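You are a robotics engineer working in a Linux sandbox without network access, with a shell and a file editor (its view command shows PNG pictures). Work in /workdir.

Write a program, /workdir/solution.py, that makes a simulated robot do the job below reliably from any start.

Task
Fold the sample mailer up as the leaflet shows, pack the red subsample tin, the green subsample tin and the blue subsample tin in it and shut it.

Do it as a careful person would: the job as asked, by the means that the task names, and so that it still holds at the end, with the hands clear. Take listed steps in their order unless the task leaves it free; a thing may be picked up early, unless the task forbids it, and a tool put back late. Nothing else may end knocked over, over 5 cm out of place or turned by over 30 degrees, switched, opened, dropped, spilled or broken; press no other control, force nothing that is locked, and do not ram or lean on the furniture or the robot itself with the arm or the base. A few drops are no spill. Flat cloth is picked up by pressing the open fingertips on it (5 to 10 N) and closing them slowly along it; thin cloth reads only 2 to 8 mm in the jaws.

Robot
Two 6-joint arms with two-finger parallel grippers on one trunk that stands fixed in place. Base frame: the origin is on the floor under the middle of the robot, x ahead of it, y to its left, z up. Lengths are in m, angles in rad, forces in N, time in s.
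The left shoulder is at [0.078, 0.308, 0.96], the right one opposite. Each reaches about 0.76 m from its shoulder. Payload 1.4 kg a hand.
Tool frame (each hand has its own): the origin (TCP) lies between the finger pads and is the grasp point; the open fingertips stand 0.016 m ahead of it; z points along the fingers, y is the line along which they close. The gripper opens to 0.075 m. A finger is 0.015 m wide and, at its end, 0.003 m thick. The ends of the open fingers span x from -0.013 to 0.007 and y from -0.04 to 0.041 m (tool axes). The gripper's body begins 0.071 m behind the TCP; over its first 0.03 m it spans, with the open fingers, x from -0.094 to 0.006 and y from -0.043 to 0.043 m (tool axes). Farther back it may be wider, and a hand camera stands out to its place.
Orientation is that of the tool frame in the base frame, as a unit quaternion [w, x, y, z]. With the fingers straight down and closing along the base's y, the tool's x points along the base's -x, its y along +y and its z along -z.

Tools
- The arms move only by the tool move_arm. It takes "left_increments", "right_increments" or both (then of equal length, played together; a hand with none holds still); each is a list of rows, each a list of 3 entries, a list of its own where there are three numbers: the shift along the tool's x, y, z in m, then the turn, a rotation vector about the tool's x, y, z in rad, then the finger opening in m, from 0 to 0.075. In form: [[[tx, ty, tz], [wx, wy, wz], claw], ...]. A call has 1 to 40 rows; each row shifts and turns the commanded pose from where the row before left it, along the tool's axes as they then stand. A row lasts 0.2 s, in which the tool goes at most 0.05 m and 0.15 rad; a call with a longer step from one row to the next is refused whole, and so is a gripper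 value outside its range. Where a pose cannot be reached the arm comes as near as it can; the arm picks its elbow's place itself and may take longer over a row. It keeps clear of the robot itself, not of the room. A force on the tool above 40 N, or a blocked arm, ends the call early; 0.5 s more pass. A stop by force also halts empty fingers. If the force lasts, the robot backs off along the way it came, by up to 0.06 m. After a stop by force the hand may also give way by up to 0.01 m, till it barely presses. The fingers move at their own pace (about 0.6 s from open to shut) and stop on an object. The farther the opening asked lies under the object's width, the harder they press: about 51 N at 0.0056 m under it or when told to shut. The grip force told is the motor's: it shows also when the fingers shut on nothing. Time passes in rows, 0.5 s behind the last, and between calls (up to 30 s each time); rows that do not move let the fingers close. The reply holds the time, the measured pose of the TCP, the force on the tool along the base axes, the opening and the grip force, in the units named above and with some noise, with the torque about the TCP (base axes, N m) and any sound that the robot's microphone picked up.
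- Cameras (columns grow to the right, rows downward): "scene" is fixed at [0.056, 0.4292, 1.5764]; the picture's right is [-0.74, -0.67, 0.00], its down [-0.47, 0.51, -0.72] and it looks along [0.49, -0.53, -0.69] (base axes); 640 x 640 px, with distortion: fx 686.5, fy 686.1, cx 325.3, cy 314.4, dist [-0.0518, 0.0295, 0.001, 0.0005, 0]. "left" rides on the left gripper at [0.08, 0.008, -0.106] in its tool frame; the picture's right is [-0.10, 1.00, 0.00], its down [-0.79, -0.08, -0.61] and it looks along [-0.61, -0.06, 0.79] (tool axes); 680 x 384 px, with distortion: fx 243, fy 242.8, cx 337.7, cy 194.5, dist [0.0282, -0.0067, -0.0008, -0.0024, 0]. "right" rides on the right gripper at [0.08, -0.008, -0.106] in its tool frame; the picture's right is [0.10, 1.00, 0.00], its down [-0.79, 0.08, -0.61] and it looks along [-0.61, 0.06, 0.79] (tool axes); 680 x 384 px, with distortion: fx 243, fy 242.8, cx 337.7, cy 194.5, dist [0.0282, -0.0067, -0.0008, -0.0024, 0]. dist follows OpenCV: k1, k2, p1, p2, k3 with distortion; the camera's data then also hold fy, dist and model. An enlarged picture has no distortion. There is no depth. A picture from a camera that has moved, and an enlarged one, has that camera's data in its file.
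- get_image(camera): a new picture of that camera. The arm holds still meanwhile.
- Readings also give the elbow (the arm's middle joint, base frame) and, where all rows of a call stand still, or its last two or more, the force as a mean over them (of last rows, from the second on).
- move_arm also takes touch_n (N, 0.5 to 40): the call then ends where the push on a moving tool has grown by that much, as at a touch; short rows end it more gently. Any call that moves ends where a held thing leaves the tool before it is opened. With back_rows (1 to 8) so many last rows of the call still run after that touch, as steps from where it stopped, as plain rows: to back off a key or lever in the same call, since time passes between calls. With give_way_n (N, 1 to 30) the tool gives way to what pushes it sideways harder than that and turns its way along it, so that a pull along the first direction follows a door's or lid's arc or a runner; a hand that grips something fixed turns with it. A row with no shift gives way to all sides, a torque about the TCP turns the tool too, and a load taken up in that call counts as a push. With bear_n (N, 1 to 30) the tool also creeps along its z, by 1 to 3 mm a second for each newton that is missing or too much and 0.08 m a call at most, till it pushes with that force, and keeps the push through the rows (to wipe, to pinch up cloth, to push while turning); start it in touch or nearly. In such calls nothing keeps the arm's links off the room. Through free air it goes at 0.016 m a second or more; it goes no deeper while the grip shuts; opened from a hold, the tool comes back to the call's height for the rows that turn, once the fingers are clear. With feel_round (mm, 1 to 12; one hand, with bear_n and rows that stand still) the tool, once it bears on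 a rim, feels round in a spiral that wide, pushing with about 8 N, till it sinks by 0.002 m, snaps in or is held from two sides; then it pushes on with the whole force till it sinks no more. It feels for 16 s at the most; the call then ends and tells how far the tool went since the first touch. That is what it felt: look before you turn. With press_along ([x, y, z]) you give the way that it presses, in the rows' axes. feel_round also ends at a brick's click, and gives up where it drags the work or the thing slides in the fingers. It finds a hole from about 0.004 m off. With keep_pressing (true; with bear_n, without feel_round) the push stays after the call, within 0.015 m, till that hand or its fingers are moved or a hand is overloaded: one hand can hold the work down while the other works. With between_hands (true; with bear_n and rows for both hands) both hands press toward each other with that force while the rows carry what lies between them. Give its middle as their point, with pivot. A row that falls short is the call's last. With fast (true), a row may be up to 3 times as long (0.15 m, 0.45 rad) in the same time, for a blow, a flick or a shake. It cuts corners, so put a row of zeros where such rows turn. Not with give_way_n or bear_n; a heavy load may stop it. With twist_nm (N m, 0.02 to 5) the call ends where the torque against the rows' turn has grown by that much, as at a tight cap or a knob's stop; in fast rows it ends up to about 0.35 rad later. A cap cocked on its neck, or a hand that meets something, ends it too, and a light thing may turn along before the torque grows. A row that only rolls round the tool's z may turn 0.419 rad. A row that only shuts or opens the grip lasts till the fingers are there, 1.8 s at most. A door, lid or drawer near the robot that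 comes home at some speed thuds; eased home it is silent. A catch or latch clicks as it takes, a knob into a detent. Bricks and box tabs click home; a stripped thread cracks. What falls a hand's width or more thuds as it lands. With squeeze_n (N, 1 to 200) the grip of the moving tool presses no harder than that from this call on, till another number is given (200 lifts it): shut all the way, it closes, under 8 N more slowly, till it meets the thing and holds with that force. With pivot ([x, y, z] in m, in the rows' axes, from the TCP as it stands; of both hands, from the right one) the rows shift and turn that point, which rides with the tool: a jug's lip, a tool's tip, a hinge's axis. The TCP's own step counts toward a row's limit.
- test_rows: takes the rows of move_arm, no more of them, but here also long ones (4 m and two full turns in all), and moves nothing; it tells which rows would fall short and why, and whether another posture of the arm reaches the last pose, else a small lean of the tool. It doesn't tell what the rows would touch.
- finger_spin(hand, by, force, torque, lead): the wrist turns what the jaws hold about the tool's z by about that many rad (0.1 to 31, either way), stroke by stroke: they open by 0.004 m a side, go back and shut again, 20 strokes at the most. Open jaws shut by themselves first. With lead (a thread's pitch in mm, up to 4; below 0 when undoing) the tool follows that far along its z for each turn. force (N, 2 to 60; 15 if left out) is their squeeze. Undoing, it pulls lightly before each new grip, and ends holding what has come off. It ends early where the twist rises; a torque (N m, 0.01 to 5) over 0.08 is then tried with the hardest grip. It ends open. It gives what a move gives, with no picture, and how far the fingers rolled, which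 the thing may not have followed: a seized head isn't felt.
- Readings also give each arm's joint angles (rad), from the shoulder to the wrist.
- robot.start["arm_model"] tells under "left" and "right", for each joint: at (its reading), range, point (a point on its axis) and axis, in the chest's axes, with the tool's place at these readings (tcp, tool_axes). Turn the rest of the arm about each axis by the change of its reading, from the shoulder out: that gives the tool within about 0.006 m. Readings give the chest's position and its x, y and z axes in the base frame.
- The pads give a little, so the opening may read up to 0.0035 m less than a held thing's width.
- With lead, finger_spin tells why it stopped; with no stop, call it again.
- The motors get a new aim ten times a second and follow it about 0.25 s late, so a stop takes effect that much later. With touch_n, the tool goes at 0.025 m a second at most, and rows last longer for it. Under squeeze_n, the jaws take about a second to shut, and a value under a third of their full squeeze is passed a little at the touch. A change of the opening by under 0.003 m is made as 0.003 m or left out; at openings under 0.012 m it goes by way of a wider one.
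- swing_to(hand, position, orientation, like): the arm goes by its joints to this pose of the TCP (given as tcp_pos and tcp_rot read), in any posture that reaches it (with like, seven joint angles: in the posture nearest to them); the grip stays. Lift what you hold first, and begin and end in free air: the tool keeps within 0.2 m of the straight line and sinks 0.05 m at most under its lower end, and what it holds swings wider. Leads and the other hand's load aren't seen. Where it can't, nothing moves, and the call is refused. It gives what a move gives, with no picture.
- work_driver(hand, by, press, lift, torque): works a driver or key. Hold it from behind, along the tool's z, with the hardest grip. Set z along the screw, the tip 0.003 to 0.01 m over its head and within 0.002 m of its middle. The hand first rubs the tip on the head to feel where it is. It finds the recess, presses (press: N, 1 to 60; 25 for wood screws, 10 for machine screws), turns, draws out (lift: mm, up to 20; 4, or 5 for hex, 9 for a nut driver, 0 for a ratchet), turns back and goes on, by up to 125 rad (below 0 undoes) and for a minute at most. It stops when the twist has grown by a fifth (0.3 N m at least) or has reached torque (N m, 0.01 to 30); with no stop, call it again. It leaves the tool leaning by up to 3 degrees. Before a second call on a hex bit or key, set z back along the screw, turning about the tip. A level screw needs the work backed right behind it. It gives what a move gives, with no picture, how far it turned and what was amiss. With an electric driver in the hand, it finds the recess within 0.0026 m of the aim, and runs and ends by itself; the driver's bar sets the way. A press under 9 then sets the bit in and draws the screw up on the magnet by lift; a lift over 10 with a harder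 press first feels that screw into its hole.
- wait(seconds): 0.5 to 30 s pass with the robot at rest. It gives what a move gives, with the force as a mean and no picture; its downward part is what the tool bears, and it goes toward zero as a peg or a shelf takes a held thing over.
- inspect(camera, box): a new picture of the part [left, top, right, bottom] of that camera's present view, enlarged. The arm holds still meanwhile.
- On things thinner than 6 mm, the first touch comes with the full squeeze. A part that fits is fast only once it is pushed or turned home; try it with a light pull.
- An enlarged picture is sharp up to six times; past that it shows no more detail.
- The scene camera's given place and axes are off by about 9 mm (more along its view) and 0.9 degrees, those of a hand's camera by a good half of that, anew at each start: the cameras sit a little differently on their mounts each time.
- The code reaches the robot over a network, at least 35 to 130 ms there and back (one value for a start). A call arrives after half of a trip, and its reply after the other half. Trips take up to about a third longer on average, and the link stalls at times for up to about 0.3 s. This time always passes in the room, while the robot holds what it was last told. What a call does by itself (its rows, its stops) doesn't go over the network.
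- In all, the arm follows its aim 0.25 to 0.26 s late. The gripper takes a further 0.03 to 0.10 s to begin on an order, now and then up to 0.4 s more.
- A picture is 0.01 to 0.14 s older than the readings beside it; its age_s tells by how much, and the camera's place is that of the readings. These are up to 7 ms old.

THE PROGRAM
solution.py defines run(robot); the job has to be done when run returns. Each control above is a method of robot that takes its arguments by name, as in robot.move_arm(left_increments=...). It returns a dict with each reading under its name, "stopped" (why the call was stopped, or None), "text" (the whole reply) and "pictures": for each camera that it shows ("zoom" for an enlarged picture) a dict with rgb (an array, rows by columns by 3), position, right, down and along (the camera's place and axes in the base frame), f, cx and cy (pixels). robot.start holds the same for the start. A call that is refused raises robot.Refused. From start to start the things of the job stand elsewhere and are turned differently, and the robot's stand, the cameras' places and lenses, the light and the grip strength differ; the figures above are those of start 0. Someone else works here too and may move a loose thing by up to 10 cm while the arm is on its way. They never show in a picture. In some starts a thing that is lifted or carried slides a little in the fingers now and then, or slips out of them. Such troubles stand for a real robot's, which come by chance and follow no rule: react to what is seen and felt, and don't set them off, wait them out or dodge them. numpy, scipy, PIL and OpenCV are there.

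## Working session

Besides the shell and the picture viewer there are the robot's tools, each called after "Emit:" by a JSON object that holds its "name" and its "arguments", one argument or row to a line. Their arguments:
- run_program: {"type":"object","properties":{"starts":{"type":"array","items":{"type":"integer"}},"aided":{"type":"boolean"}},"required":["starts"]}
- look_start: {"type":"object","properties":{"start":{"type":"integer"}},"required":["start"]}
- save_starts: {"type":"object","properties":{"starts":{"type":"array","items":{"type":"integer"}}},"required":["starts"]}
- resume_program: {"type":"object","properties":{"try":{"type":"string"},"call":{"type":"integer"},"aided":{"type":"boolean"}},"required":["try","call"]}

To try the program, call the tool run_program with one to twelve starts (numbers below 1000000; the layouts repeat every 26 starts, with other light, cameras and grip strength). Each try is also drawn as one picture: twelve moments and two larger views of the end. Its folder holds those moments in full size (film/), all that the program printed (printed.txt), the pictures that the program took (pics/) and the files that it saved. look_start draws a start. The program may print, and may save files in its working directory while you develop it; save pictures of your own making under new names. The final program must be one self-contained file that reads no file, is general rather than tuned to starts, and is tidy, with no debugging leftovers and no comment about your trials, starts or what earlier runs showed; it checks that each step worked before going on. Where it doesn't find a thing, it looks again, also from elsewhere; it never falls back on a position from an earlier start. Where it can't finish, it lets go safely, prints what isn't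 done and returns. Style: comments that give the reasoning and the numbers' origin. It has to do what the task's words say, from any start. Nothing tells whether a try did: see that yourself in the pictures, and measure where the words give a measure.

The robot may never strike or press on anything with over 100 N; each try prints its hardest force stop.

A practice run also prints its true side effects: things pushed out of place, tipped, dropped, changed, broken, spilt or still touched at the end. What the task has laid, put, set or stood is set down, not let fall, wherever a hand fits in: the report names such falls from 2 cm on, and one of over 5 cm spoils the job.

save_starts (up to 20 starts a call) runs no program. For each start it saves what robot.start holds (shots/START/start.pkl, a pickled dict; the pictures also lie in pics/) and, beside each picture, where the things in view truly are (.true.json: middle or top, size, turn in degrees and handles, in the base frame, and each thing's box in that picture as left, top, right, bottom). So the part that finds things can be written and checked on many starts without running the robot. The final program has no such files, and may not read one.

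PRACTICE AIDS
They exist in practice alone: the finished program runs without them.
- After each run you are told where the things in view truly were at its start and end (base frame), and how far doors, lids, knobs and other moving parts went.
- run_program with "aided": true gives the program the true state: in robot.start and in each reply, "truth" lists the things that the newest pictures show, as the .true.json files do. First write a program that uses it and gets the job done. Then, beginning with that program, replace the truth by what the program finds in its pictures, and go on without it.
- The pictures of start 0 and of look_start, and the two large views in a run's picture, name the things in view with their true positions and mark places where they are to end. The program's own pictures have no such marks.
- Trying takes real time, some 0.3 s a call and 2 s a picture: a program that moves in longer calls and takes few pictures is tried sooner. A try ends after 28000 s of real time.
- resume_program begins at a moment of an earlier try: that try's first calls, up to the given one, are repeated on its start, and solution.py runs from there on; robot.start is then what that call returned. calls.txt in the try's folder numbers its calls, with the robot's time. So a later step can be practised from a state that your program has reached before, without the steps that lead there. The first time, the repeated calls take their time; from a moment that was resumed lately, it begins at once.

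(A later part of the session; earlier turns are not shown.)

```bash
cd /workdir && cat src/a_arm.py
```

```text
import itertools
import math

import cv2
import numpy as np
from scipy.spatial.transform import Rotation

HANDS = ("left", "right")
OTHER = {"left": "right", "right": "left"}
TABLE = 0.740                        # height of the table top (m)
TIP = 0.016                          # the fingertips stand this far ahead of the TCP (m)
DOWN = np.diag([-1.0, 1.0, -1.0])    # fingers straight down, closing along the base's y
UP = np.array([0.0, 0.0, 1.0])


class Trouble(Exception):
    """A step cannot be done, or did not work."""


class OutOfReach(Trouble):
    """A pose lies beyond the arm's joints. Nothing has moved."""


def turn(vector):
    """Rotation matrix of a rotation vector (rad)."""
    return cv2.Rodrigues(np.asarray(vector, float))[0]


def rot(axis, degrees):
    """Rotation matrix about 'x', 'y', 'z' or a unit vector."""
    axis = np.eye(3)["xyz".index(axis)] if isinstance(axis, str) else np.asarray(axis, float)
    return turn(axis * math.radians(degrees))


def rotvec(matrix):
    return Rotation.from_matrix(matrix).as_rotvec()


def skew(vector):
    """The matrix that takes the cross product with this vector from the left."""
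    x, y, z = vector
    return np.array([[0, -z, y], [z, 0, -x], [-y, x, 0]])


def unit(vector):
    return vector / np.linalg.norm(vector, axis=-1, keepdims=True)


def sin(degrees):
    return math.sin(math.radians(degrees))


def cos(degrees):
    return math.cos(math.radians(degrees))


def wrap(degrees):
    return (degrees + 180) % 360 - 180


# ---------------------------------------------------------------- the arms

# Measured on this type of arm, per joint from the shoulder out.
PLAY = np.array([7.3, 24.0, 18.9, 21.0, 17.0, 16.0]) * 1e-3     # friction leaves a joint this far short (rad)
SAG = np.array([-0.9, 4.4, 0.9, 2.5, -1.3, -2.2]) * 1e-3        # its steady offset from the command (rad)
GAIN = np.array([80.0, 80.0, 80.0, 10.0, 10.0, 10.0])           # motor stiffness (N m / rad)
FLEX = np.radians([0.06, 0.051, 0.073, 0.41, 0.44, 0.4])        # give behind the encoder (rad / N m)
BACKLASH = np.radians([-0.157, -0.112, -0.029, -0.038, -0.093, -0.046])

# What differs anew each time, with its spread: six joint zeros, the camera's
# shift and turn on its mount, and the shift and turn of the arm's foot.
CAL_SPREAD = np.r_[0.02, 0.02, 0.02, 0.07, 0.03, 0.04, [0.008] * 3, [0.008] * 3,
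                   0.015, 0.006, 0.006, 0.006, 0.015, 0.002]


class Aim:
    """Where a hand is to be: the point between its fingertips, its axes, its
    opening, and the force that it is to put on what it touches."""

    def __init__(self, tip, axes, opening, push=(0, 0, 0)):
        self.tip, self.axes, self.opening = np.array(tip, float), axes, opening
        self.push = np.array(push, float)

    def but(self, **changes):
        return Aim(**{**vars(self), **changes})

    def shifted(self, by):
        return self.but(tip=self.tip + by)

    def drawn_back(self, distance):
        return self.shifted(-distance * self.axes[:, 2])

    def toward(self, other, share):
        return Aim(self.tip + share * (other.tip - self.tip),
                   self.axes @ turn(share * rotvec(self.axes.T @ other.axes)),
                   self.opening + share * (other.opening - self.opening),
                   self.push + share * (other.push - self.push))


class Arm:
    """One arm: its kinematics as read, and the corrections that give its true pose."""

    JOINTS = [0, 1, 3, 4, 5, 6]     # the third entry of the readings is a fixed dummy

    def __init__(self, start, hand):
        self.hand = hand
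        self.side = 1 if hand == "right" else -1
        model = start["arm_model"][hand]
        chest, origin = np.array(start["chest axes"], float).T, np.array(start["chest position"])
        self.zero = np.array(model["at"])[self.JOINTS]
        self.low, self.high = np.array(model["range"])[self.JOINTS].T
        self.points = np.array(model["point"])[self.JOINTS] @ chest.T + origin
        self.joint_axes = unit(np.array(model["axis"])[self.JOINTS] @ chest.T)
        self.tcp0 = chest @ model["tcp"] + origin
        self.axes0 = Rotation.from_matrix(chest @ np.array(model["tool_axes"]).T).as_matrix()
        self.foot = self.points[0]
        self.cal = np.zeros(18)
        self.lead = np.zeros(6)     # side of its play on which each joint lies, -1 to 1
        self.load = np.zeros(6)     # joint torques that the intended push takes
        self.extra = np.zeros(6)    # further torques, learnt from how far the hand lags
        self.read(start)
        self.rest_here(self.width)

    def chain(self, q):
        """TCP, tool axes, Jacobian and joint points of the ideal arm."""
        R, shift = np.eye(3), np.zeros(3)
        axes, points = np.empty((6, 3)), np.empty((6, 3))
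        for i in range(6):
            axes[i], points[i] = R @ self.joint_axes[i], R @ self.points[i] + shift
            R = R @ turn(self.joint_axes[i] * (q[i] - self.zero[i]))
            shift = points[i] - R @ self.points[i]
        tcp = R @ self.tcp0 + shift
        return tcp, R @ self.axes0, np.vstack([np.cross(axes, tcp - points).T, axes.T]), points

    def solve(self, tcp, axes, q, bounds=(-np.inf, np.inf)):
        """Joint angles of the ideal arm for a pose, starting from q, and the miss (m, degrees).

        Where a joint is at its bound, the fingertips keep their place and the hand leans.
        """
        q, (low, high) = np.clip(q, *bounds), bounds
        for _ in range(40):
            at, now, jacobian, _ = self.chain(q)
            error = np.r_[tcp - at + TIP * (axes - now)[:, 2], 0.02 * rotvec(axes @ now.T)]
            jacobian = np.r_[jacobian[:3] - skew(TIP * now[:, 2]) @ jacobian[3:], 0.02 * jacobian[3:]]
            for _ in range(3):
                step = np.linalg.solve(jacobian.T @ jacobian + 1e-6 * np.eye(6), jacobian.T @ error)
                stuck = (q <= low) & (step < 0) | (q >= high) & (step > 0)
                if not stuck.any():
                    break
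                jacobian[:, stuck] = 0
            if np.abs(step).max() < 3e-5:
                break
            q = np.clip(q + step * min(1, 0.3 / np.abs(step).max()), low, high)
        return q, np.linalg.norm(error[:3]), math.degrees(np.linalg.norm(error[3:]) / 0.02)

    def bend(self, q):
        """True minus read joint angles: zeros, backlash, and flex under weight and push."""
        tcp, axes, jacobian, points = self.chain(q)
        centres = np.array([points[1], points[1:3].mean(0), points[2:4].mean(0), points[4], points[5],
                            tcp + axes @ [-0.035, 0, -0.09]])
        mass = np.array([0, 1.2, 1.0, 0.4, 0.4, 0.7])       # rough link masses (kg)
        moment = np.cumsum((mass[:, None] * centres)[::-1], 0)[::-1] - np.cumsum(mass[::-1])[::-1, None] * points
        weight = (np.cross(moment, -9.81 * UP) * jacobian[3:].T).sum(1)
        return self.cal[:6] + BACKLASH * self.lead + FLEX * (weight - self.load)

    def place(self, q_true):
        """True fingertip point and tool axes for true joint angles."""
        tcp, axes, _, _ = self.chain(q_true)
        tilt = turn(self.cal[15:])
        return tilt @ (tcp + TIP * axes[:, 2] - self.foot) + self.foot + self.cal[12:15], tilt @ axes

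    def posture(self, aim, q, margin=0.04, lean=12):
        """Read joint angles that truly bring the hand to an aim, if need be leaning by so many degrees."""
        back = turn(-self.cal[15:])
        axes = back @ aim.axes
        tcp = back @ (aim.tip - self.foot - self.cal[12:15]) + self.foot - TIP * axes[:, 2]
        low = self.low + margin
        low[2] = 0.41 + margin      # near a straight elbow the motors read their own friction as a force stop
        bend = self.bend(q)
        q, miss, self.leant = self.solve(tcp, axes, q + bend, (low + bend, self.high - margin + bend))
        if miss > 0.0015 or self.leant > lean:
            raise OutOfReach(f"the {self.hand} hand cannot reach {np.round(aim.tip, 3)}")
        return q - self.bend(q)

    def reaches(self, aims, margin=0.06):
        q = self.q
        try:
            for aim in aims:
                q = self.posture(aim, q, margin, lean=0.5)
        except OutOfReach:
            return False
        return True

    def leaning_back(self, point, lean):
        """Tool axes over a point, the camera toward the shoulder and the hand leaning that way."""
        return rot("z", math.degrees(math.atan2(*(point - self.foot)[1::-1]))) @ rot("y", -lean) @ DOWN

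    def pose_in(self, reply):
        w, x, y, z = reply[self.hand + "_tcp_rot"]
        return np.array(reply[self.hand + "_tcp_pos"]), Rotation.from_quat([x, y, z, w]).as_matrix()

    def read(self, reply):
        self.read_pose = self.pose_in(reply)
        self.q_read = self.solve(*self.read_pose, np.array(reply[self.hand + "_joint angles"])[self.JOINTS])[0]
        self.width = reply[self.hand + "_gripper_width"]
        self.grip = reply[self.hand + "_gripper_force"]
        self.force = np.array(reply[self.hand + "_ft_force"])
        self.tip, self.axes = self.place(self.q_read + self.bend(self.q_read))

    def rest_here(self, opening):
        """Take the present pose as command and aim, as the robot does after a stop."""
        self.command, self.q = self.read_pose, self.q_read.copy()
        self.aim = Aim(self.tip, self.axes, opening)

    def command_for(self, aim):
        """The pose to command so that the soft joints come to rest at the aim.

        Each joint is led by its play in the direction in which it moves, and
        by the deflection that the wanted push takes.
        """
        q = self.posture(aim, self.q)
        _, axes, jacobian, points = self.chain(q)
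        self.lead = np.clip(self.lead + (q - self.q) * 8 / PLAY, -1, 1)
        self.load = jacobian.T @ np.r_[aim.push, np.cross(TIP * axes[:, 2], aim.push)] + self.extra
        self.load *= min(1, 0.135 / max(np.abs(self.load / GAIN).max(), 1e-9))     # more lag reads as a blocked arm
        self.q, self.aim = q, aim
        self.play = PLAY.copy()     # the shoulder's friction grows with the reach
        self.play[1] += 0.058 * (np.linalg.norm((points[5] - points[1])[:2]) - 0.35)
        return self.chain(q + self.lead * self.play - SAG + self.load / GAIN)[:2]

    def effort(self, torques):
        """The force at the fingertips that joint torques stand for (N)."""
        return np.linalg.lstsq(self.chain(self.q)[2].T, torques, rcond=1e-3)[0][:3]

    def learn(self, most):
        """Lean on harder by what the hand lags, up to a force of most newtons."""
        self.extra = self.extra + 0.8 * GAIN * (self.q - self.q_read)
        self.extra *= min(1, most / max(np.linalg.norm(self.effort(self.extra)), 1e-6))

    def nudge(self):
        """A command that takes the joints that stuck short of the aim the rest of the way."""
        error = self.q - self.q_read
        way = np.sign(error)
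        centre = self.q - SAG + self.load / GAIN
        now = self.solve(*self.command, self.q)[0]
        held = way * (now - centre + error)
        new = np.where(np.abs(error) > np.r_[1, 1, 1, 3, 3, 5] * 1e-3,
                       centre + way * np.maximum(0.9 * self.play, held), now)
        self.lead = np.clip((new - centre) / self.play, -1, 1)
        return self.chain(new)[:2]


class Rig:
    """Moves both arms through aims given in true coordinates."""

    def __init__(self, robot):
        self.robot = robot
        self.arms = {hand: Arm(robot.start, hand) for hand in HANDS}
        self.clicks = 0

    def send(self, poses, **options):
        """Play commanded poses (per hand a list of TCP, axes, opening). Returns why it stopped, or None."""
        rows, ends = {hand: [] for hand in poses}, {hand: [] for hand in poses}
        now = {hand: self.arms[hand].command for hand in poses}
        for step in zip(*poses.values()):
            step = dict(zip(poses, step))
            spin = {hand: rotvec(now[hand][1].T @ step[hand][1]) for hand in poses}
            parts = max(math.ceil(max(np.linalg.norm(step[hand][0] - now[hand][0]) / 0.049,
                                      np.linalg.norm(spin[hand]) / 0.148, 1)) for hand in poses)
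            for hand, (tcp, _, opening) in step.items():
                shift = (tcp - now[hand][0]) / parts
                for _ in range(parts):
                    at, axes = now[hand]
                    rows[hand].append([(axes.T @ shift).tolist(), (spin[hand] / parts).tolist(),
                                       float(np.clip(opening, 0, 0.075))])
                    now[hand] = at + shift, axes @ turn(spin[hand] / parts)
                    ends[hand].append(now[hand])
        for first in range(0, len(next(iter(rows.values()))), 40):
            reply = self.robot.move_arm(**{hand + "_increments": rows[hand][first:first + 40] for hand in rows},
                                        **options)
            for hand in rows:
                self.arms[hand].command = ends[hand][first:first + 40][-1]
            for arm in self.arms.values():
                arm.read(reply)
            self.clicks += str(reply.get("heard")).count("click")
            if any("out of reach" in key for key in reply):
                for arm in self.arms.values():
                    arm.rest_here(arm.aim.opening)
                raise Trouble("an arm fell short of its way")
            if reply["stopped"]:
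                # Any stop makes both arms let up, so the one that only held on has to bear down again.
                holding = {hand: arm.aim for hand, arm in self.arms.items() if hand not in rows and arm.aim.push.any()}
                for arm in self.arms.values():
                    arm.rest_here(arm.aim.opening)
                if "left the tool" not in reply["stopped"]:
                    raise Trouble(reply["stopped"])
                if holding:
                    self.move(holding)
                return reply["stopped"]
        return None

    def move(self, paths, step=0.03, swing=0.12, hold=0, leaning=False, **options):
        """Go through each hand's aims in straight lines, the hands in step."""
        paths = {hand: path if isinstance(path, list) else [path] for hand, path in paths.items()}
        before = {hand: dict(vars(self.arms[hand])) for hand in paths}
        poses = {hand: [] for hand in paths}
        try:
            for i in range(max(map(len, paths.values()))):
                legs = {hand: (self.arms[hand].aim, path[min(i, len(path) - 1)]) for hand, path in paths.items()}
                count = max(math.ceil(max(np.linalg.norm(b.tip - a.tip) / step,
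                                          np.linalg.norm(rotvec(a.axes.T @ b.axes)) / swing,
                                          np.linalg.norm(b.push - a.push) / 2.5, 1) - 1e-6) for a, b in legs.values())
                for hand, (a, b) in legs.items():
                    for k in range(1, count + 1):
                        aim = a.toward(b, k / count)
                        if not leaning:
                            self.arms[hand].extra = before[hand]["extra"] * (1 - k / count) * (i == 0)
                        poses[hand].append(self.arms[hand].command_for(aim) + (aim.opening,))
        except OutOfReach:
            for hand in paths:
                vars(self.arms[hand]).update(before[hand])
            raise
        return self.send({hand: path + path[-1:] * hold for hand, path in poses.items()}, **options)

    def follow(self, hand, path, most=6.0, within=0.006, **options):
        """Keep a hand to a path against an uncertain load: sideways it gives 8 mm for each newton."""
        arm = self.arms[hand]
        for aim in path:
            for _ in range(3):
                stop = self.move({hand: aim}, leaning=True, **options)
                if stop:
                    return stop
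                miss = np.linalg.norm(arm.tip - aim.tip)
                arm.learn(most)
                if miss < within:
                    break
        return None

    def crank(self, hand, path, first, last, lead=10.0, most=4.0, **options):
        """Swing a flap along path(angle), never aiming more than lead degrees ahead of the hand.

        A soft arm that aims far ahead cuts the corner and slips off the flap.
        Returns the angle that the hand has got to.
        """
        arm = self.arms[hand]
        angles = np.arange(first, last + lead, 2.0)
        tips = np.array([path(angle).tip for angle in angles])
        now, stalled = first, 0
        while now < last - 3 and stalled < 5:
            if self.move({hand: path(min(now + lead, last))}, step=0.008, leaning=True, **options):
                break
            arm.learn(most)
            reached = angles[np.linalg.norm(tips - arm.tip, axis=1).argmin()]
            now, stalled = max(now, reached), 0 if reached > now else stalled + 1
        return now

    def travel(self, goals, hold=0):
        """Go to far aims through free air, joint by joint, which never runs into a joint's end."""
        paths = {}
        ends = {hand: self.arms[hand].posture(goal, self.arms[hand].q) for hand, goal in goals.items()}
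        count = max(math.ceil(np.abs((ends[hand] - self.arms[hand].q) / [0.1, 0.1, 0.12, 0.13, 0.12, 0.12]).max())
                    for hand in goals)
        for hand, goal in goals.items():
            arm = self.arms[hand]
            between = [arm.q + (ends[hand] - arm.q) * k / count for k in range(1, count)]
            paths[hand] = [Aim(*arm.place(q + arm.bend(q)), goal.opening) for q in between] + [goal]
        return self.move(paths, step=0.1, swing=0.3, hold=hold)

    def jaws(self, hand, opening, rows=3, **options):
        """Work the fingers and leave the arm's command as it is."""
        arm = self.arms[hand]
        arm.aim = arm.aim.but(opening=opening)
        return self.send({hand: [arm.command + (opening,)] * rows}, **options)

    def settle(self, *hands):
        """Take up what friction has left of the way to the aim, to about a millimetre."""
        for _ in range(2):
            arms = [self.arms[hand] for hand in hands]
            poses = {arm.hand: [arm.nudge() + (arm.aim.opening,)] for arm in arms
                     if np.linalg.norm(arm.tip - arm.aim.tip) > 0.001}
            if poses:
                self.send(poses)
```

```bash
cd /workdir && sed -n 275,370p src/e_hands.py; cat src/f_job.py
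```

```text
        out = swing(40, 0)
        self.rig.move({"right": [out, out.shifted(-0.015 * back), out.shifted(0.04 * UP - 0.015 * back)]}, step=0.015)
        self.look({"front": 50})

    def raise_back(self):
        """Swing the back wall over by the lid's right wing and press it flat, so that it rests upright."""
        mailer = self.press_down(-30, 0, -18, -7, 0.0, 20)
        across, back = mailer.axes[:, 0], mailer.axes[:, 1]
        angles = (30, 42, 54, 66, 78, 89, 110, 150)

        def by_wing(angle, opening=0.0, moment=0.17, down=None):
            # The wing is pinched 126 mm from the crease. Past upright the hand also keeps the mailer down.
            sweep = np.interp(angle, angles, (-5, 3, 10, 20, 32, 35, 35, 35))
            wing = np.interp(angle, angles, (28, 26, 22, 15, 5, -3, -6, -22))
            bent = mailer.folded({"back": angle, "right wing": wing})
            push = (bent.normal("back") * moment / 0.126 if down is None else
                    -down * UP - back * (moment / 0.126 + down * cos(angle)) / sin(angle))
            axes = rot(across, angle - 90) @ rot(UP, -wing) @ mailer.hand(90, 90 - sweep)
            return Aim(bent.on("right wing", 94, 177.5), axes, opening, push)

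        first = mailer.angles["back"]
        pinch = by_wing(first, 0.046, 0)
        round_it = pinch.shifted(-np.interp(first, (30, 70), (0.013, 0)) * mailer.normal("back"))
        self.rig.travel({"right": round_it.shifted(0.05 * across + 0.06 * UP)})
        self.rig.move({"right": round_it.shifted(0.05 * across)})
        self.rig.settle("right")
        self.rig.move({"right": round_it}, step=0.01)
        self.rig.move({"right": pinch.but(opening=0.02)})
        self.rig.move({"right": pinch.but(opening=0)}, squeeze_n=10, hold=4)
        self.rig.follow("right", [by_wing(angle) for angle in angles[1:6] if angle > first + 4], step=0.012, most=2)
        self.rig.move({"right": by_wing(89)}, squeeze_n=200, hold=3, leaning=True)
        self.rig.move({"right": by_wing(89, down=10)}, leaning=True)
        self.lift_holder(*(Aim(mailer.at(*place), mailer.hand(-90, *lean), 0) for place, lean in (
            ((-40, -10, 70), (-18, -10)), ((-200, -40, 90), (-18, -5)), ((-215, 40, 110), (-15, 8)))), step=0.03)
        self.rig.move({"right": [by_wing(angle, 0, moment, down) for angle, down, moment in (
            (98, 10, 0.18), (108, 8, 0.19), (120, 6, 0.19), (140, 4.5, 0.24))]}, step=0.008, leaning=True)
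        seen = self.look({"back": 135, "right wing": -15}, stay=HANDS)
        if seen.angles["back"] < 115:
            raise Trouble("the back wall did not come over")

        def on_wall(angle, force=0, gap=0):
            tip = seen.folded({"back": angle}).on("back", -45, 96.5, -1.4 - gap) + 0.003 * UP
            return Aim(tip, seen.hand(-90, -25, 3), 0, -force * (UP + back * np.interp(angle, (130, 150), (0.27, 0.05))))

        near = on_wall(134, gap=8)
        way_in = [near.shifted(0.04 * UP + 0.01 * back - 0.1 * across), near.shifted(0.02 * UP + 0.01 * back), near]
        self.rig.move({"left": way_in})
        self.rig.move({"left": [on_wall(136), on_wall(140, 7)]}, step=0.005)
        for angle, force in ((150, 13), (157, 18), (163, 22)):
            self.rig.move({"left": on_wall(angle, force), "right": by_wing(150, 0, 0.08, 1.5)}, step=0.004)
        self.robot.wait(seconds=8)
        self.rig.move({"left": [on_wall(152, 6), on_wall(140, 4)],
                       "right": [by_wing(146, 0, 0.1, 2), by_wing(138, 0, 0.15, 3)]}, step=0.006)
        self.rig.move({"left": [on_wall(136), *way_in[::-1], Aim(seen.at(-240, 20, 110), seen.hand(-90, -20), 0)]}, step=0.02)
        self.rig.move({"right": [by_wing(angle, 0, moment, down) for angle, down, moment in (
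            (134, 3, 0.16), (120, 5, 0.12), (105, 7, 0.06), (94, 7, 0), (94, 0, 0))]}, step=0.012)
        opened = by_wing(94, 0.04, 0)
        self.rig.move({"right": opened}, hold=2)
        out = opened.drawn_back(0.04)
        self.rig.move({"right": [out, out.shifted(0.06 * across - 0.03 * back)]})
        self.look({"back": 91, "right wing": 0, "left back ear": -20, "right back ear": -20})

    def poke_back(self, hand):
        """The back wall rests anywhere in a band of ten degrees: nudge it to the band's inner end."""
        mailer, side = self.hold_wall(OTHER[hand]), self.arms[hand].side

        def behind(angle, force=0.0, gap=0):
            bent = mailer.folded({"back": angle})
            axes = rot(mailer.axes[:, 0], angle - 90) @ mailer.hand(side * 90, side * 58)
            return Aim(bent.on("lid", side * 92, 163.5, 18.6 - gap), axes, 0.04, force * bent.normal("back"))

        near = behind(mailer.angles["back"], gap=15)
        self.rig.travel({hand: near.drawn_back(0.06)})
        self.rig.move({hand: near})
        self.rig.follow(hand, [behind(97, 0.8)], step=0.008, most=1)
        self.rig.move({hand: behind(84, gap=4)}, step=0.008)
        self.rig.move({hand: behind(84, gap=4).drawn_back(0.06)})
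        self.look({"back": 90})

    # -- ears and sides

    def fold_ear(self, hand, wall):
        """Push an ear round with shut fingers and hold it there."""
        mailer, side = self.hold_wall(OTHER[hand]), self.arms[hand].side
        name, outward = f"{hand} {wall} ear", side * mailer.axes[:, 0]
        first, top = mailer.angles[name], 138
        # Rows: the ear's angle, the hand's spin, its lean outward and its lean to the back.
        if wall == "front":
            table = (90, 75, 45, -10), (120, 90, 42, 0)
        elif first < 38:    # a back ear that points back has to be fetched from behind first
            table, top = ((-12, -30, 42, -14), (10, -30, 44, -28), (50, -30, 44, -30), (70, -30, 46, -36), (92, -30, 50, -34)), 94
        else:
            table = (45, 80, 45, -32), (70, 80, 43, -28), (110, 80, 42, -26), (138, 80, 38, -30)

        def push(angle, force=1.6, gap=0.0):
            bent, (angles, *columns) = mailer.folded({name: angle}), zip(*table)


# ---------------------------------------------------------------- the job

TIN_RADIUS = 0.021
SLOTS = (-45, 0, 45)        # where the tins stand along the box (mm)


def in_work_room(home, point):
    """Whether a tin at this point would be in the way of the flat blank or of a hand working low beside it."""
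    u, v, _ = home.flat("base", point)
    return abs(u) < 175 and v < 295 or abs(u) < 335 and v < 125


class Job(Folder):
    def __init__(self, robot):
        super().__init__(robot)
        self.flat_home = None   # where the blank is to lie
        self.tins = {}          # colour: where it stands
        self.batches = []       # calibration pictures
        self.tuned = False

    # -- finding things

    def survey(self):
        """Find the blank, calibrate the arms roughly against it, and choose where to fold it."""
        self.stand_back(*HANDS)
        sights = [Sight(self.robot, arm) for arm in self.arms.values()]
        self.mailer = self.find_blank([sight.view for sight in sights])
        self.calibrate(4)
        sights += self.batches[-1]["sights"]
        self.edge = self.find_edge([sight.view for sight in sights])
        self.tins = self.find_tins([sight.view for sight in sights])
        # The arms work best on a mailer 0.42 m out, but its base has to lie on the table.
        self.home = Mailer([max(0.42, self.edge + 0.058), -0.03, TABLE], -96 if self.edge < 0.36 else -92)
        # While it is flat, it may have to stay nearer, for the leaflet. And a finger that closes on
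        # the front wall's edge must not catch the table's edge just before it.
        for nearer in (0, -10, 10, 20, 30, 40, 45):
            self.flat_home = Mailer(self.home.centre - [nearer / 1000, 0, 0], self.home.yaw)
            if (not -0.008 < self.flat_home.at(35, -109.3, 0)[0] - self.edge < 0.022
                    and all(self.is_bare(self.flat_home.at(u, v, 0)) for u, v in ((-70, 255), (0, 268), (70, 255)))):
                break

    def calibrate(self, count):
        batch = dict(centre=self.mailer.centre, yaw=self.mailer.yaw, sights=[])
        for hand, arm in self.arms.items():
            taken = [sight.q for past in self.batches for sight in past["sights"] if sight.arm is arm]
            self.rig.travel({OTHER[hand]: Aim([0.32, 0.36 * arm.side, 0.92], DOWN, 0.0)})
            for aim in calibration_aims(arm, self.mailer.at(*MIDDLE), count, taken, 0.06):
                self.rig.travel({hand: aim}, hold=1)
                measure_against_blank(Sight(self.robot, arm), batch)
        self.batches.append(batch)
        calibrate(self.arms, self.batches)
        self.mailer = Mailer(batch["centre"], batch["yaw"])
        self.stand_back(*HANDS)

    def tune(self):
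        self.calibrate(6)
        self.tuned = True

    # -- setting out

    def way_home(self):
        """The poses through which the blank is slid. A long turn is made near the table's edge, clear of the leaflet."""
        if abs(wrap(self.flat_home.yaw - self.mailer.yaw)) < 25:
            return [self.flat_home]
        middle = np.r_[self.edge + 0.15, self.flat_home.at(*MIDDLE)[1:]]
        ends = [Mailer(middle - rot("z", yaw) @ MIDDLE / 1000, yaw) for yaw in (self.mailer.yaw, self.flat_home.yaw)]
        return ends[int(np.linalg.norm(self.mailer.at(*MIDDLE) - middle) < 0.03):] + [self.flat_home]

    def at_home(self):
        u, v, _ = self.flat_home.flat("base", self.mailer.centre)
        return abs(u) < 15 and abs(v) < 7 and abs(wrap(self.mailer.yaw - self.flat_home.yaw)) < 2.5

    def slide_home(self):
        for _ in range(4):
            if not self.at_home():
                self.slide(self.way_home()[0])

    def in_the_way(self, point):
        poses = [self.mailer] + self.way_home()
        swept = np.concatenate([a.toward(b, share).corners() for a, b in zip(poses, poses[1:])
                                for share in np.linspace(0, 1, 12)])
        hull = cv2.convexHull((swept[:, :2] * 1000).astype(np.float32))
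        return in_work_room(self.home, point) or cv2.pointPolygonTest(hull, tuple(point[:2] * 1000), True) > -36

    # -- tins

    def hand_for(self, point):
        return "left" if point[1] > self.home.centre[1] else "right"

    def tin_grip(self, hand, point, least=6):
        """The aim that grips a tin, leaning toward the shoulder no more than the reach asks for, and that lean."""
        arm = self.arms[hand]
        for lean in range(least, 47, 4):    # at more than 46 degrees the camera would meet the table
            axes = arm.leaning_back(point, lean)
            grip = Aim(np.r_[point[:2], TABLE + 0.01] + 0.003 * axes[:, 2], axes, 0.072)
            if arm.reaches([grip.shifted(0.04 * UP), grip]):
                return grip, lean
        return None, 90

    def pick_tin(self, colour, least_lean=6):
        """Grip a tin. It may have been moved, so the hand looks again from just above it."""
        for _ in range(4):
            point = self.tins[colour]
            hand = self.hand_for(point)
            arm, (grip, lean) = self.arms[hand], self.tin_grip(hand, point, least_lean)
            if grip is None:
                raise Trouble(f"the {colour} tin stands out of reach")
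            self.stand_back(OTHER[hand])
            self.rig.travel({hand: grip.shifted(0.04 * UP)})
            self.rig.settle(hand)
            self.tins[colour] = self.find_tin_again(colour, hand)
            if np.linalg.norm(self.tins[colour] - point) < 0.012:
                break
        else:
            raise Trouble(f"the {colour} tin does not stay where it was seen")
        grip = grip.shifted(self.tins[colour] - point)
        self.rig.move({hand: [grip.shifted(0.025 * UP), grip]}, step=0.015)
        self.rig.settle(hand)
        self.rig.jaws(hand, 0.046, 1)
        self.rig.jaws(hand, 0, 4, squeeze_n=30)
        if not 0.036 < arm.width < 0.045:
            raise Trouble(f"the {colour} tin is not in the fingers")
        return hand, grip.but(opening=0), lean

    def spare_spot(self, colour):
        """The nearest bare spot of the table that is out of the way and in easy reach."""
        point = self.tins[colour]
        hand = self.hand_for(point)
        spots = [np.array([x, y, TABLE]) for x in np.arange(self.edge + 0.06, 0.66, 0.02)
                 for y in np.arange(-0.52, 0.37, 0.02)]
        for spot in sorted(spots, key=lambda spot: np.linalg.norm(spot - point)):
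            if (self.hand_for(spot) == hand and np.linalg.norm((spot - self.arms[hand].foot)[:2]) < 0.56
                    and all(np.linalg.norm(spot - tin) > 0.085 for other, tin in self.tins.items() if other != colour)
                    and not any(self.in_the_way(spot + [dx, dy, 0]) for dx in (-0.01, 0.01) for dy in (-0.01, 0.01))
                    and self.is_bare(spot)):
                return spot
        raise Trouble(f"there is no room to put the {colour} tin aside")

    def well_placed(self, colour):
        point = self.tins[colour]
        return not self.in_the_way(point) and self.tin_grip(self.hand_for(point), point)[1] <= 26

    def put_aside(self, colour):
        spot = self.spare_spot(colour)
        hand, grip, lean = self.pick_tin(colour, self.tin_grip(self.hand_for(spot), spot)[1])
        down = Aim(grip.tip + spot - self.tins[colour], self.arms[hand].leaning_back(spot, lean), 0)
        self.rig.move({hand: [grip.shifted(0.028 * UP), down.shifted(0.028 * UP)]})
        self.rig.move({hand: [down.shifted(0.008 * UP), down]}, step=0.005)
        self.rig.jaws(hand, 0.06, 2, squeeze_n=200)
        self.rig.move({hand: down.but(opening=0.065).shifted(0.045 * UP)})
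        self.tins[colour] = spot
        self.tins[colour] = self.find_tin_again(colour, hand)
        self.stand_back(hand)

    def packed(self, colour):
        u, v, _ = self.mailer.flat("base", self.tins[colour])
        return abs(u) < 70 and abs(v) < 36

    def pack(self, colour):
        """Set a tin down in the box, in the free slot farthest from the hand."""
        if self.holder:
            self.let_go()
            self.look()
        point = self.tins[colour]
        if self.tin_grip(self.hand_for(point), point)[1] > 26:
            self.put_aside(colour)
        hand, grip, lean = self.pick_tin(colour)
        mailer, side = self.look(stay=[hand]), self.arms[hand].side
        inside = [mailer.flat("base", self.tins[other])[0] for other in self.tins if self.packed(other)]
        slot = max(SLOTS[::-side], key=lambda u: min([abs(u - other) for other in inside] + [43]))
        axes = mailer.hand(side * 90, side * lean)

        def over(u, v, z, opening=0.0):
            return Aim(mailer.at(u, v, z + 10) + 0.003 * axes[:, 2], axes, opening)

        self.rig.move({hand: [grip.shifted(0.025 * UP), over(side * 190, -25, 25), over(side * 190, -25, 85),
                              over(slot, -10, 74)]})
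        self.rig.move({hand: over(slot, -4, 45)})
        self.rig.settle(hand)
        self.rig.move({hand: [over(slot, 0, 12), over(slot, 0, 3.5)]}, step=0.012)
        self.rig.jaws(hand, 0.047, 2, squeeze_n=200)
        self.rig.move({hand: [over(slot, 0, 30, 0.047), over(slot, -10, 74, 0.047), over(side * 190, -25, 95, 0.05)]})
        self.tins[colour] = mailer.at(slot, 0, 0)
        self.look()
        self.tins[colour] = self.find_tin_again(colour, hand)

    # -- the whole job

    def stages(self):
        """Per stage its steps: what is to be done, whether it is, and the move that does it."""
        def past(name, degrees):
            return lambda: self.mailer.angles[name] >= degrees

        def step(what, done, move, *arguments):
            return what, done, lambda: move(*arguments)

        def tipped(hand):
            return lambda: self.mailer.rolled(hand) >= 7

        def side_steps(hand):
            def rolled():
                return hand in self.latched
            return [step("stand the back wall up", lambda: self.latched or past("back", 85)(), self.poke_back, hand),
                    step(f"raise the {hand} side wall", lambda: rolled() or past(f"{hand} outer", 38)(), self.raise_side, hand),
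                    step(f"roll the {hand} inner wall down till it clicks", rolled, self.roll_side, hand)]

        def wing_steps(hand):
            return [step(f"crease the {hand} wing", past(f"{hand} wing", 40), self.crack_wing, hand),
                    step(f"fold the {hand} wing in", past(f"{hand} wing", 91), self.fold_wing, hand)]

        def ear_steps(hand):
            return [step(f"fold the {hand} {wall} ear in", past(f"{hand} {wall} ear", 68), self.fold_ear, hand, wall)
                    for wall in ("back", "front")]

        def aside_steps():
            return [step(f"put the {colour} tin aside", lambda colour=colour: self.well_placed(colour), self.put_aside, colour)
                    for colour in COLOURS]

        return [
            [step("find the mailer and the tins", lambda: self.edge is not None, self.survey)],
            aside_steps() + [step("slide the blank within reach", self.at_home, self.slide_home),
                             step("calibrate the arms", lambda: self.tuned, self.tune)],
            [step(f"crease the {hand} side flap", tipped(hand), self.pry_side, hand) for hand in HANDS],
            [step("crease the front wall", past("front", 4), self.pry_front),
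             step("crease the back wall", past("back", 20), self.crack_back),
             step("raise the front wall", past("front", 40), self.raise_front),
             step("raise the back wall", past("back", 78), self.raise_back)],
            ear_steps("right"), ear_steps("left"), side_steps("left"), side_steps("right"),
            [step("open the lid wide", lambda: self.mailer.angles["lid"] < -10, self.bend_lid_back, "right")],
            [step(f"pack the {colour} tin", lambda colour=colour: self.packed(colour), self.pack, colour)
             for colour in COLOURS],
            wing_steps("right"), wing_steps("left"),
            [step("fold the tuck flap", past("tuck", 40), self.crack_tuck, "left"),
             step("shut the lid", past("lid", 85), self.shut)]]

    def work_through(self, steps):
        """Do the first step that is not done, and look again, till all are done."""
        tries = {}
        while True:
            what, _, move = next((step for step in steps if not step[1]()), (None,) * 3)
            if what is None:
                return
            tries[what] = tries.get(what, 0) + 1
            if tries[what] > 4:
                raise Trouble(f"cannot {what}")
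            self.attempt(what, move)

    def attempt(self, what, move):
        try:
            move()
        except Trouble:
            self.back_off()
            self.look()
```

```bash
cd /workdir && cat src/b_cal.py src/c_mailer.py src/d_see.py
```

```text
# ---------------------------------------------------------------- pictures

class View:
    """A picture with its camera's place and axes (columns: right, down, along)."""

    def __init__(self, picture):
        self.picture = picture
        self.rgb = cv2.GaussianBlur(picture["rgb"].astype(np.float32), (0, 0), 0.7)
        self.place = np.array(picture["position"], float)
        self.axes = Rotation.from_matrix(np.array([picture[k] for k in ("right", "down", "along")]).T).as_matrix()

    def project(self, points, place=None, axes=None):
        """Pixels of points, and whether the picture shows them."""
        pic = self.picture
        local = (points - (self.place if place is None else place)) @ (self.axes if axes is None else axes)
        depth = np.maximum(local[..., 2], 0.2 * np.linalg.norm(local, axis=-1))     # what lies behind goes far aside
        x, y = local[..., 0] / depth, local[..., 1] / depth
        if "dist" in pic:
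            k1, k2, p1, p2, k3 = pic["dist"]
            r2 = np.minimum(x * x + y * y, 3)       # the lens model holds to the picture's corners only
            gain = 1 + r2 * (k1 + r2 * (k2 + r2 * k3))
            x, y = x * gain + 2 * p1 * x * y + p2 * (r2 + 2 * x * x), y * gain + p1 * (r2 + 2 * y * y) + 2 * p2 * x * y
        pixels = np.stack([pic["cx"] + pic["f"] * x, pic["cy"] + pic.get("fy", pic["f"]) * y], -1)
        return pixels, ((pixels > 3) & (pixels < np.array(self.rgb.shape[1::-1]) - 4)).all(-1)

    def sample(self, pixels):
        pixels = pixels.astype(np.float32)
        return cv2.remap(self.rgb, pixels[..., 0], pixels[..., 1], cv2.INTER_LINEAR, borderMode=cv2.BORDER_REPLICATE)


# Straight cut edges of the flat blank's right half (mm), card on their left hand.
FLAT_EDGES = [[(10.7, -109.3), (90, -109.3)],
              [(91, -107.3), (112.5, -105.7), (136.7, -91.5), (136.7, -58.5)],
              [(137, -52.7), (151.8, -52.7)], [(153, -48.5), (213.7, -46), (213.7, -10)],
              [(213.7, 10), (213.7, 46), (153, 48.5)], [(151.8, 52.7), (137, 52.7)],
              [(136.7, 58.5), (136.7, 91.5), (112.5, 105.7), (100, 106.6)],
              [(106.4, 123.6), (115.4, 132.1), (130.2, 154.2), (130.2, 185.7), (83, 201.7)],
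              [(76.7, 210), (76.7, 238)], [(55, 260), (0, 260)],
              [(84, -11), (84, 11)], [(88.7, 11), (88.7, -11)]]
CARD = 0.0028       # thickness of the card (m)


def edge_points(lines, spacing=4.0):
    """Points along polylines and their mirror images, with the outward normals (mm)."""
    points, normals = [], []
    for line in lines:
        for a, b in zip(np.array(line[:-1], float), np.array(line[1:], float)):
            length, along = np.linalg.norm(b - a), unit(b - a)
            count = max(1, int((length - 3) / spacing))
            for share in (np.arange(count) + 0.5) / count:
                points.append(a + along * (1.5 + share * (length - 3)))
                normals.append((along[1], -along[0]))
    return [np.r_[a, np.array(a) * [-1, 1]] for a in (points, normals)]


def locate_camera(view, centre, yaw, guess=None, reaches=(24, 16, 10, 6, 4, 3, 3)):
    """Correct a camera's pose until the flat blank's edges lie on those in its picture.

    Returns the shift and turn, their information matrix and the count of edge points that agree.
    """
    points, normals = edge_points(FLAT_EDGES)
    frame = rot("z", yaw)
    points = np.c_[points / 1000, np.full(len(points), CARD)] @ frame.T + centre
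    normals = np.c_[normals, np.zeros(len(normals))] @ frame.T
    x = np.zeros(6) if guess is None else guess.copy()
    prior = np.diag(np.r_[[0.02] * 3, [0.08] * 3] ** -2.0)

    def shown(where, x):
        return view.project(where, view.place + x[:3], turn(x[3:]) @ view.axes)

    for reach in reaches:
        # Where the cut face shows, the edge is as vague as that face is wide.
        sight = view.place + x[:3] - points
        face = np.clip((sight * normals).sum(1) / sight[:, 2], 0, 9)
        where = points - np.outer(face > 0, UP * CARD / 2)
        pixels, good = shown(where, x)
        tangent = unit(shown(where + 1e-4 * np.cross(UP, normals), x)[0] - pixels + 1e-12)
        across = tangent[:, ::-1] * [1, -1]
        scale = ((shown(where + 1e-3 * normals, x)[0] - pixels) * across).sum(1)
        across *= np.sign(scale)[:, None]
        offsets = np.arange(-reach - 2, reach + 2.01, 0.5)
        colour = view.sample(pixels[:, None] + offsets[:, None] * across[:, None])
        bright, brown = colour.sum(2), colour[..., 0] - colour[..., 2]
        hand = (bright < 150) & (brown < 0.07 * bright + 3)
        hand = cv2.dilate(hand.astype(np.uint8), np.ones((1, 11))) > 0
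        fall = (brown[:, :-4] - brown[:, 4:]) * ~hand[:, 2:-2] * (brown > 0.1 * bright)[:, :-4]
        fall = fall * np.exp(-0.5 * (offsets[2:-2] / (1.2 * reach)) ** 2)
        peak, each = fall[:, 1:-1].argmax(1) + 1, np.arange(len(fall))
        a, b, c = (fall[each, peak + i] for i in (-1, 0, 1))
        found = offsets[2:-2][peak] + 0.25 * (a - c) / np.minimum(a - 2 * b + c, -1e-6)
        good &= (b > 10) & (b >= a) & (b >= c)
        jacobian = np.stack([((shown(where, x + d)[0] - pixels) * across).sum(1) for d in np.eye(6) * 1e-5], 1) / 1e-5
        sigma = np.hypot(0.3, 0.7 * face * np.abs(scale))
        coarse, change = reach / 4 * (reach > 3), np.zeros(6)
        for _ in range(8):
            miss = found - jacobian @ change
            weight = 0.3 * good / (sigma ** 2 + coarse ** 2 / 2) / (1 + (miss / np.hypot(2 * sigma, coarse)) ** 2) ** 2
            information = jacobian.T @ (jacobian * weight[:, None])
            change = np.linalg.solve(information + prior, jacobian.T @ (weight * found) - prior @ x)
        x += change
    return x, information + prior, int((good & (np.abs(found - jacobian @ change) < 2.5 * sigma)).sum())


class Sight:
    """A hand camera's picture with the state of its arm. Given points, it is enlarged to frame them."""

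    def __init__(self, robot, arm, points=None):
        self.arm, self.q = arm, arm.q_read + arm.bend(arm.q_read) - arm.cal[:6]
        if points is None:
            self.adopt(robot.get_image(camera=arm.hand)["pictures"][arm.hand], *arm.read_pose)
            return
        # The first picture tells how the camera sits on the hand, and so where the points will show.
        self.adopt(robot.start["pictures"][arm.hand], *arm.pose_in(robot.start))
        size = np.array(self.view.rgb.shape[1::-1])
        pixels = np.clip(self.view.project(points)[0], 0, size)
        first, last = pixels.min(0), pixels.max(0)
        half = np.clip(((last - first) / size).max() + 0.04, 0.2, 0.99) * size / 2
        middle = np.clip((first + last) / 2, half, size - 1 - half)
        reply = robot.inspect(camera=arm.hand, box=np.r_[middle - half, middle + half].astype(int).tolist())
        self.adopt(reply["pictures"]["zoom"], *arm.read_pose)

    def adopt(self, picture, tcp, axes):
        self.view = View(picture)
        self.mount = axes.T @ (self.view.place - tcp) - [0, 0, TIP], axes.T @ self.view.axes
        self.update()

    def update(self):
        """Put the view where the arm's present calibration says it was."""
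        cal = self.arm.cal
        self.tip, axes = self.arm.place(self.q + cal[:6])
        self.view.place = self.tip + axes @ (self.mount[0] + cal[6:9])
        self.view.axes = axes @ turn(cal[9:12]) @ self.mount[1]


def calibration_slopes(arm, q, mount):
    """How the camera's pose, taken about the fingertips, changes with the 18 calibration values."""
    tcp, axes, jacobian, _ = arm.chain(q)
    slopes = np.zeros((6, 18))
    slopes[:, :6] = jacobian
    slopes[:3, :6] -= skew(TIP * axes[:, 2]) @ jacobian[3:]
    slopes[:3, 6:9] = slopes[3:, 9:12] = axes
    slopes[:3, 9:12] = skew(axes @ mount) @ axes
    slopes[:3, 12:15] = slopes[3:, 15:] = np.eye(3)
    slopes[:3, 15:] = -skew(tcp + TIP * axes[:, 2] - arm.foot)
    return slopes


POSE_NOISE = np.r_[[0.0005] * 3, [0.0017] * 3]      # what the arm model leaves unexplained (m, rad)


def calibrate(arms, batches):
    """Fit both arms' calibration and the blank's poses to camera poses measured against the blank.

    Each batch is a dict of the blank's centre and yaw while it lay still, and the sights of it.
    """
    size = 36 + 3 * len(batches)
    prior = np.r_[CAL_SPREAD, CAL_SPREAD, [0.05, 0.05, 0.2] * len(batches)] ** -2.0
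    for _ in range(6):
        normal = np.diag(prior)
        right_side = -prior * np.r_[arms["left"].cal, arms["right"].cal, np.zeros(size - 36)]
        for number, batch in enumerate(batches):
            frame = rot("z", batch["yaw"])
            for sight in batch["sights"]:
                sight.update()
                arm, lever = sight.arm, sight.tip - sight.view.place
                spin = rotvec(frame @ sight.seen[1] @ sight.view.axes.T)
                miss = np.r_[frame @ sight.seen[0] + batch["centre"] - sight.view.place + np.cross(spin, lever), spin]
                slopes = np.zeros((6, size))
                first = 18 * HANDS.index(arm.hand)
                slopes[:, first:first + 18] = calibration_slopes(arm, sight.q + arm.cal[:6], sight.mount[0])
                first = 36 + 3 * number
                slopes[0, first] = slopes[1, first + 1] = slopes[5, first + 2] = -1
                slopes[:3, first + 2] = -np.cross(UP, sight.tip - batch["centre"])
                carry = np.block([[np.eye(3), -skew(lever)], [np.zeros((3, 3)), np.eye(3)]])
                weight = np.linalg.inv(carry @ sight.spread @ carry.T + np.diag(POSE_NOISE ** 2))
                sight.miss = math.sqrt(miss @ weight @ miss / 6)
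                weight /= 1 + (sight.miss / 3) ** 2
                normal += slopes.T @ weight @ slopes
                right_side += slopes.T @ weight @ miss
        change = np.linalg.solve(normal, right_side)
        arms["left"].cal += change[:18]
        arms["right"].cal += change[18:36]
        for batch, (dx, dy, spin) in zip(batches, change[36:].reshape(-1, 3)):
            batch["centre"] = batch["centre"] + [dx, dy, 0]
            batch["yaw"] += math.degrees(spin)
    for arm in arms.values():
        arm.tip, arm.axes = arm.place(arm.q_read + arm.bend(arm.q_read))
        arm.aim = Aim(*arm.place(arm.q + arm.bend(arm.q)), arm.aim.opening)


def measure_against_blank(sight, batch):
    """Add a sight to the batch if the flat blank's outline is found in it."""
    guesses = [np.zeros(6)] + [np.r_[0, 0, 0, 0.06 * axis] for axis in np.r_[np.eye(3), -np.eye(3)]]
    x, information, count = max((locate_camera(sight.view, batch["centre"], batch["yaw"], guess)
                                 for guess in guesses), key=lambda fit: fit[2])
    if count < 70:
        return False
    frame = rot("z", batch["yaw"])
    sight.seen = frame.T @ (sight.view.place + x[:3] - batch["centre"]), frame.T @ turn(x[3:]) @ sight.view.axes
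    sight.spread = np.linalg.inv(information)
    batch["sights"].append(sight)
    return True


CAMERA_AT = np.array([0.08, 0, -0.122])     # the hand camera, from the fingertips, in tool axes (m)
CAMERA_LOOKS = np.array([-0.61, 0, 0.79])


def calibration_aims(arm, target, count, taken, lowest):
    """Poses that look at the target and between them tell most about the arm's calibration."""
    random = np.random.default_rng(len(taken))
    candidates = []
    for _ in range(600):
        axes = (rot("x", arm.side * random.uniform(-10, 45)) @ rot("y", random.uniform(-35, 25))
                @ rot("z", arm.side * random.uniform(-50, 120)) @ DOWN)
        looks = axes @ CAMERA_LOOKS
        if looks[2] > -0.5:
            continue
        camera = target + np.r_[random.uniform(-0.09, 0.09, 2), 0] - looks * random.uniform(0.2, 0.36)
        aim = Aim(camera - axes @ CAMERA_AT, axes, 0.0)
        # Stay ahead of the robot's own shelf, above the tins and on this arm's side.
        if not (TABLE + lowest < aim.tip[2] < TABLE + lowest + 0.1 and camera[2] > TABLE + 0.1
                and camera[0] > 0.25 and aim.tip[0] > 0.25 and arm.side * aim.tip[1] < 0.08
                and max(camera[1], aim.tip[1]) < 0.34):
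            continue
        try:
            q = arm.posture(aim, arm.q, 0.12, lean=0.5)
        except OutOfReach:
            continue
        candidates.append((aim, q, calibration_slopes(arm, q, CAMERA_AT) / POSE_NOISE[:, None]))
        if len(candidates) == 60:
            break
    known = np.diag(CAL_SPREAD ** -2.0)
    for q in taken:
        slopes = calibration_slopes(arm, q, CAMERA_AT) / POSE_NOISE[:, None]
        known += slopes.T @ slopes
    chosen = []
    while candidates and len(chosen) < count:
        chosen.append(candidates.pop(int(np.argmax([np.linalg.slogdet(known + s.T @ s)[1] for _, _, s in candidates]))))
        known += chosen[-1][2].T @ chosen[-1][2]
    return [aim for aim, q, _ in sorted(chosen, key=lambda candidate: arm.side * -candidate[1][5])]


# ---------------------------------------------------------------- the mailer

def mirrored(half):
    return half + [(-u, v) for u, v in reversed(half)]


EAR = [(90, 54.5), (132.5, 54.5), (136.7, 58.5), (136.7, 91.5), (112.5, 105.7), (90, 107.3)]

# The blank as measured flat (mm): u runs along the front wall, v toward the lid.
# Each panel: its parent, the way it extends from its crease, the crease's place that way, its outline.
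PANELS = {
    "base": (None, (0, 0), 0, mirrored([(93.2, -51.5), (93.2, 51.5)])),
    "front": ("base", (0, -1), 51.5, mirrored([(90, -109.3), (90, -51.5)])),
    "back": ("base", (0, 1), 51.5, mirrored([(90, 51.5), (90, 109.4)])),
    "lid": ("back", (0, 1), 109.4, mirrored([(81.7, 109.4), (81.7, 209.2)])),
    "tuck": ("lid", (0, 1), 209.2, mirrored([(76.7, 209.2), (76.7, 238), (73.8, 249), (65.7, 257), (55, 260)])),
}
for _hand, _side in (("right", 1), ("left", -1)):
    for _name, _parent, _crease, _outline in (
            ("front ear", "front", 90, [(u, -v) for u, v in reversed(EAR)]),
            ("back ear", "back", 90, EAR),
            ("outer", "base", 93.2, [(93.2, -51.5), (101, -52.7), (151.3, -52.7), (151.3, 52.7), (101, 52.7), (93.2, 51.5)]),
            ("top", f"{_hand} outer", 151.3, [(151.3, -48.5), (158, -48.3), (158, 48.3), (151.3, 48.5)]),
            ("inner", f"{_hand} top", 158, [(158, -48.3), (213.7, -46), (213.7, 46), (158, 48.3)]),
            ("wing", "lid", 81.7, [(81.7, 111.5), (92, 114), (106.4, 123.6), (115.4, 132.1), (130.2, 154.2),
                                   (130.2, 185.7), (81.7, 202)])):
        PANELS[f"{_hand} {_name}"] = (_parent, (_side, 0), _crease, [(_side * u, v) for u, v in _outline[::_side]])


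MIDDLE = np.array([0, 48, 0])       # the flat blank turns in the least room about this point (mm)


def within(outline, points, margin=0.0):
    """Which points (mm) lie in a convex, anticlockwise outline, at least margin from its edge."""
    corners = np.array(outline, float)
    along = unit(np.roll(corners, -1, 0) - corners)
    offset = points[..., None, :2] - corners
    return (along[:, 0] * offset[..., 1] - along[:, 1] * offset[..., 0]).min(-1) > margin


class Mailer:
    """The mailer's pose on the table and the angle of each crease (degrees, 0 is flat)."""

    def __init__(self, centre, yaw, angles=()):
        self.centre, self.yaw = np.array(centre, float), yaw
        self.angles = {**dict.fromkeys(PANELS, 0.0), **dict(angles)}
        self.axes = rot("z", yaw)
        self.frames = {}

    def folded(self, angles):
        return Mailer(self.centre, self.yaw, {**self.angles, **angles})

    def placed(self, other):
        """The same folds where the other one stands."""
        return Mailer(other.centre, other.yaw, self.angles)

    def toward(self, other, share):
        """Part of the way to another pose, turning about the flat blank's middle."""
        yaw = self.yaw + share * wrap(other.yaw - self.yaw)
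        middle = self.at(*MIDDLE) + share * (other.at(*MIDDLE) - self.at(*MIDDLE))
        return Mailer(middle - rot("z", yaw) @ MIDDLE / 1000, yaw, self.angles)

    def corners(self):
        return np.array([self.on(name, *corner) for name in PANELS for corner in PANELS[name][3]])

    def rolled(self, hand):
        """The angle through which a side's inner wall has gone in all."""
        return sum(self.angles[f"{hand} {part}"] for part in ("outer", "top", "inner"))

    def at(self, u, v, z):
        """A point given in mm from the middle of the base, z from the table."""
        return self.centre + self.axes @ [u, v, z] / 1000

    def frame(self, name):
        """Axes and origin that take a panel's flat coordinates to where it now is."""
        if name not in self.frames:
            parent, way, crease, _ = PANELS[name]
            if parent is None:
                self.frames[name] = self.axes, self.centre + UP * CARD / 2
            else:
                axes, origin = self.frame(parent)
                way = np.array([*way, 0.0])
                fold = rot(np.cross(way, UP), self.angles[name])
                self.frames[name] = axes @ fold, origin + axes @ (way - fold @ way) * crease / 1000
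        return self.frames[name]

    def on(self, name, u, v, z=0.0):
        """A point of a panel; z (mm) counts from the card's middle toward the box's inside."""
        axes, origin = self.frame(name)
        return origin + axes @ [u, v, z] / 1000

    def flat(self, name, points):
        """Points in a panel's flat coordinates (mm)."""
        axes, origin = self.frame(name)
        return (points - origin) @ axes * 1000

    def normal(self, name):
        """The way in which a panel folds further."""
        return self.frame(name)[0][:, 2]

    def hand(self, spin=0, lean_u=0, lean_v=0):
        """Tool axes. Unspun, the camera is toward the front wall and the jaws close along u;
        spun by 90 it is toward +u. The hand's body then leans toward +u and toward +v."""
        return self.axes @ rot("x", -lean_v) @ rot("y", lean_u) @ rot("z", spin + 90) @ DOWN


def finger_edges(opening=0.0, length=50):
    """Points on the outer edges of both fingers, from the point between the tips, in tool axes (m)."""
    back = np.arange(0, length + 1, 1.0)
    thick = np.interp(back, (0, 20, 40, 55), (2.5, 7, 12.5, 22)) + opening * 500
    wide = np.interp(back, (0, 40, 60), (-6, -40, -94))
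    return np.concatenate([np.c_[x + 0 * back, side * thick, -back] for x in (6, wide) for side in (1, -1)]) / 1000


def touching(mailer, name, u, v, axes, force=0.0, drag=(0, 0), also=()):
    """The aim at which shut fingers, their tip behind (u, v), just bear on a panel's outer face."""
    frame = mailer.frame(name)[0]
    tip = mailer.on(name, u, v)
    points = mailer.flat(name, tip + finger_edges() @ axes.T)
    over = np.any([within(PANELS[panel][3], points) for panel in (name, *also)], 0)
    return Aim(tip - frame[:, 2] * (points[over, 2].max() / 1000 + CARD / 2), axes, 0.0, frame @ [*drag, force])


COLOURS = ("red", "green", "blue")
```

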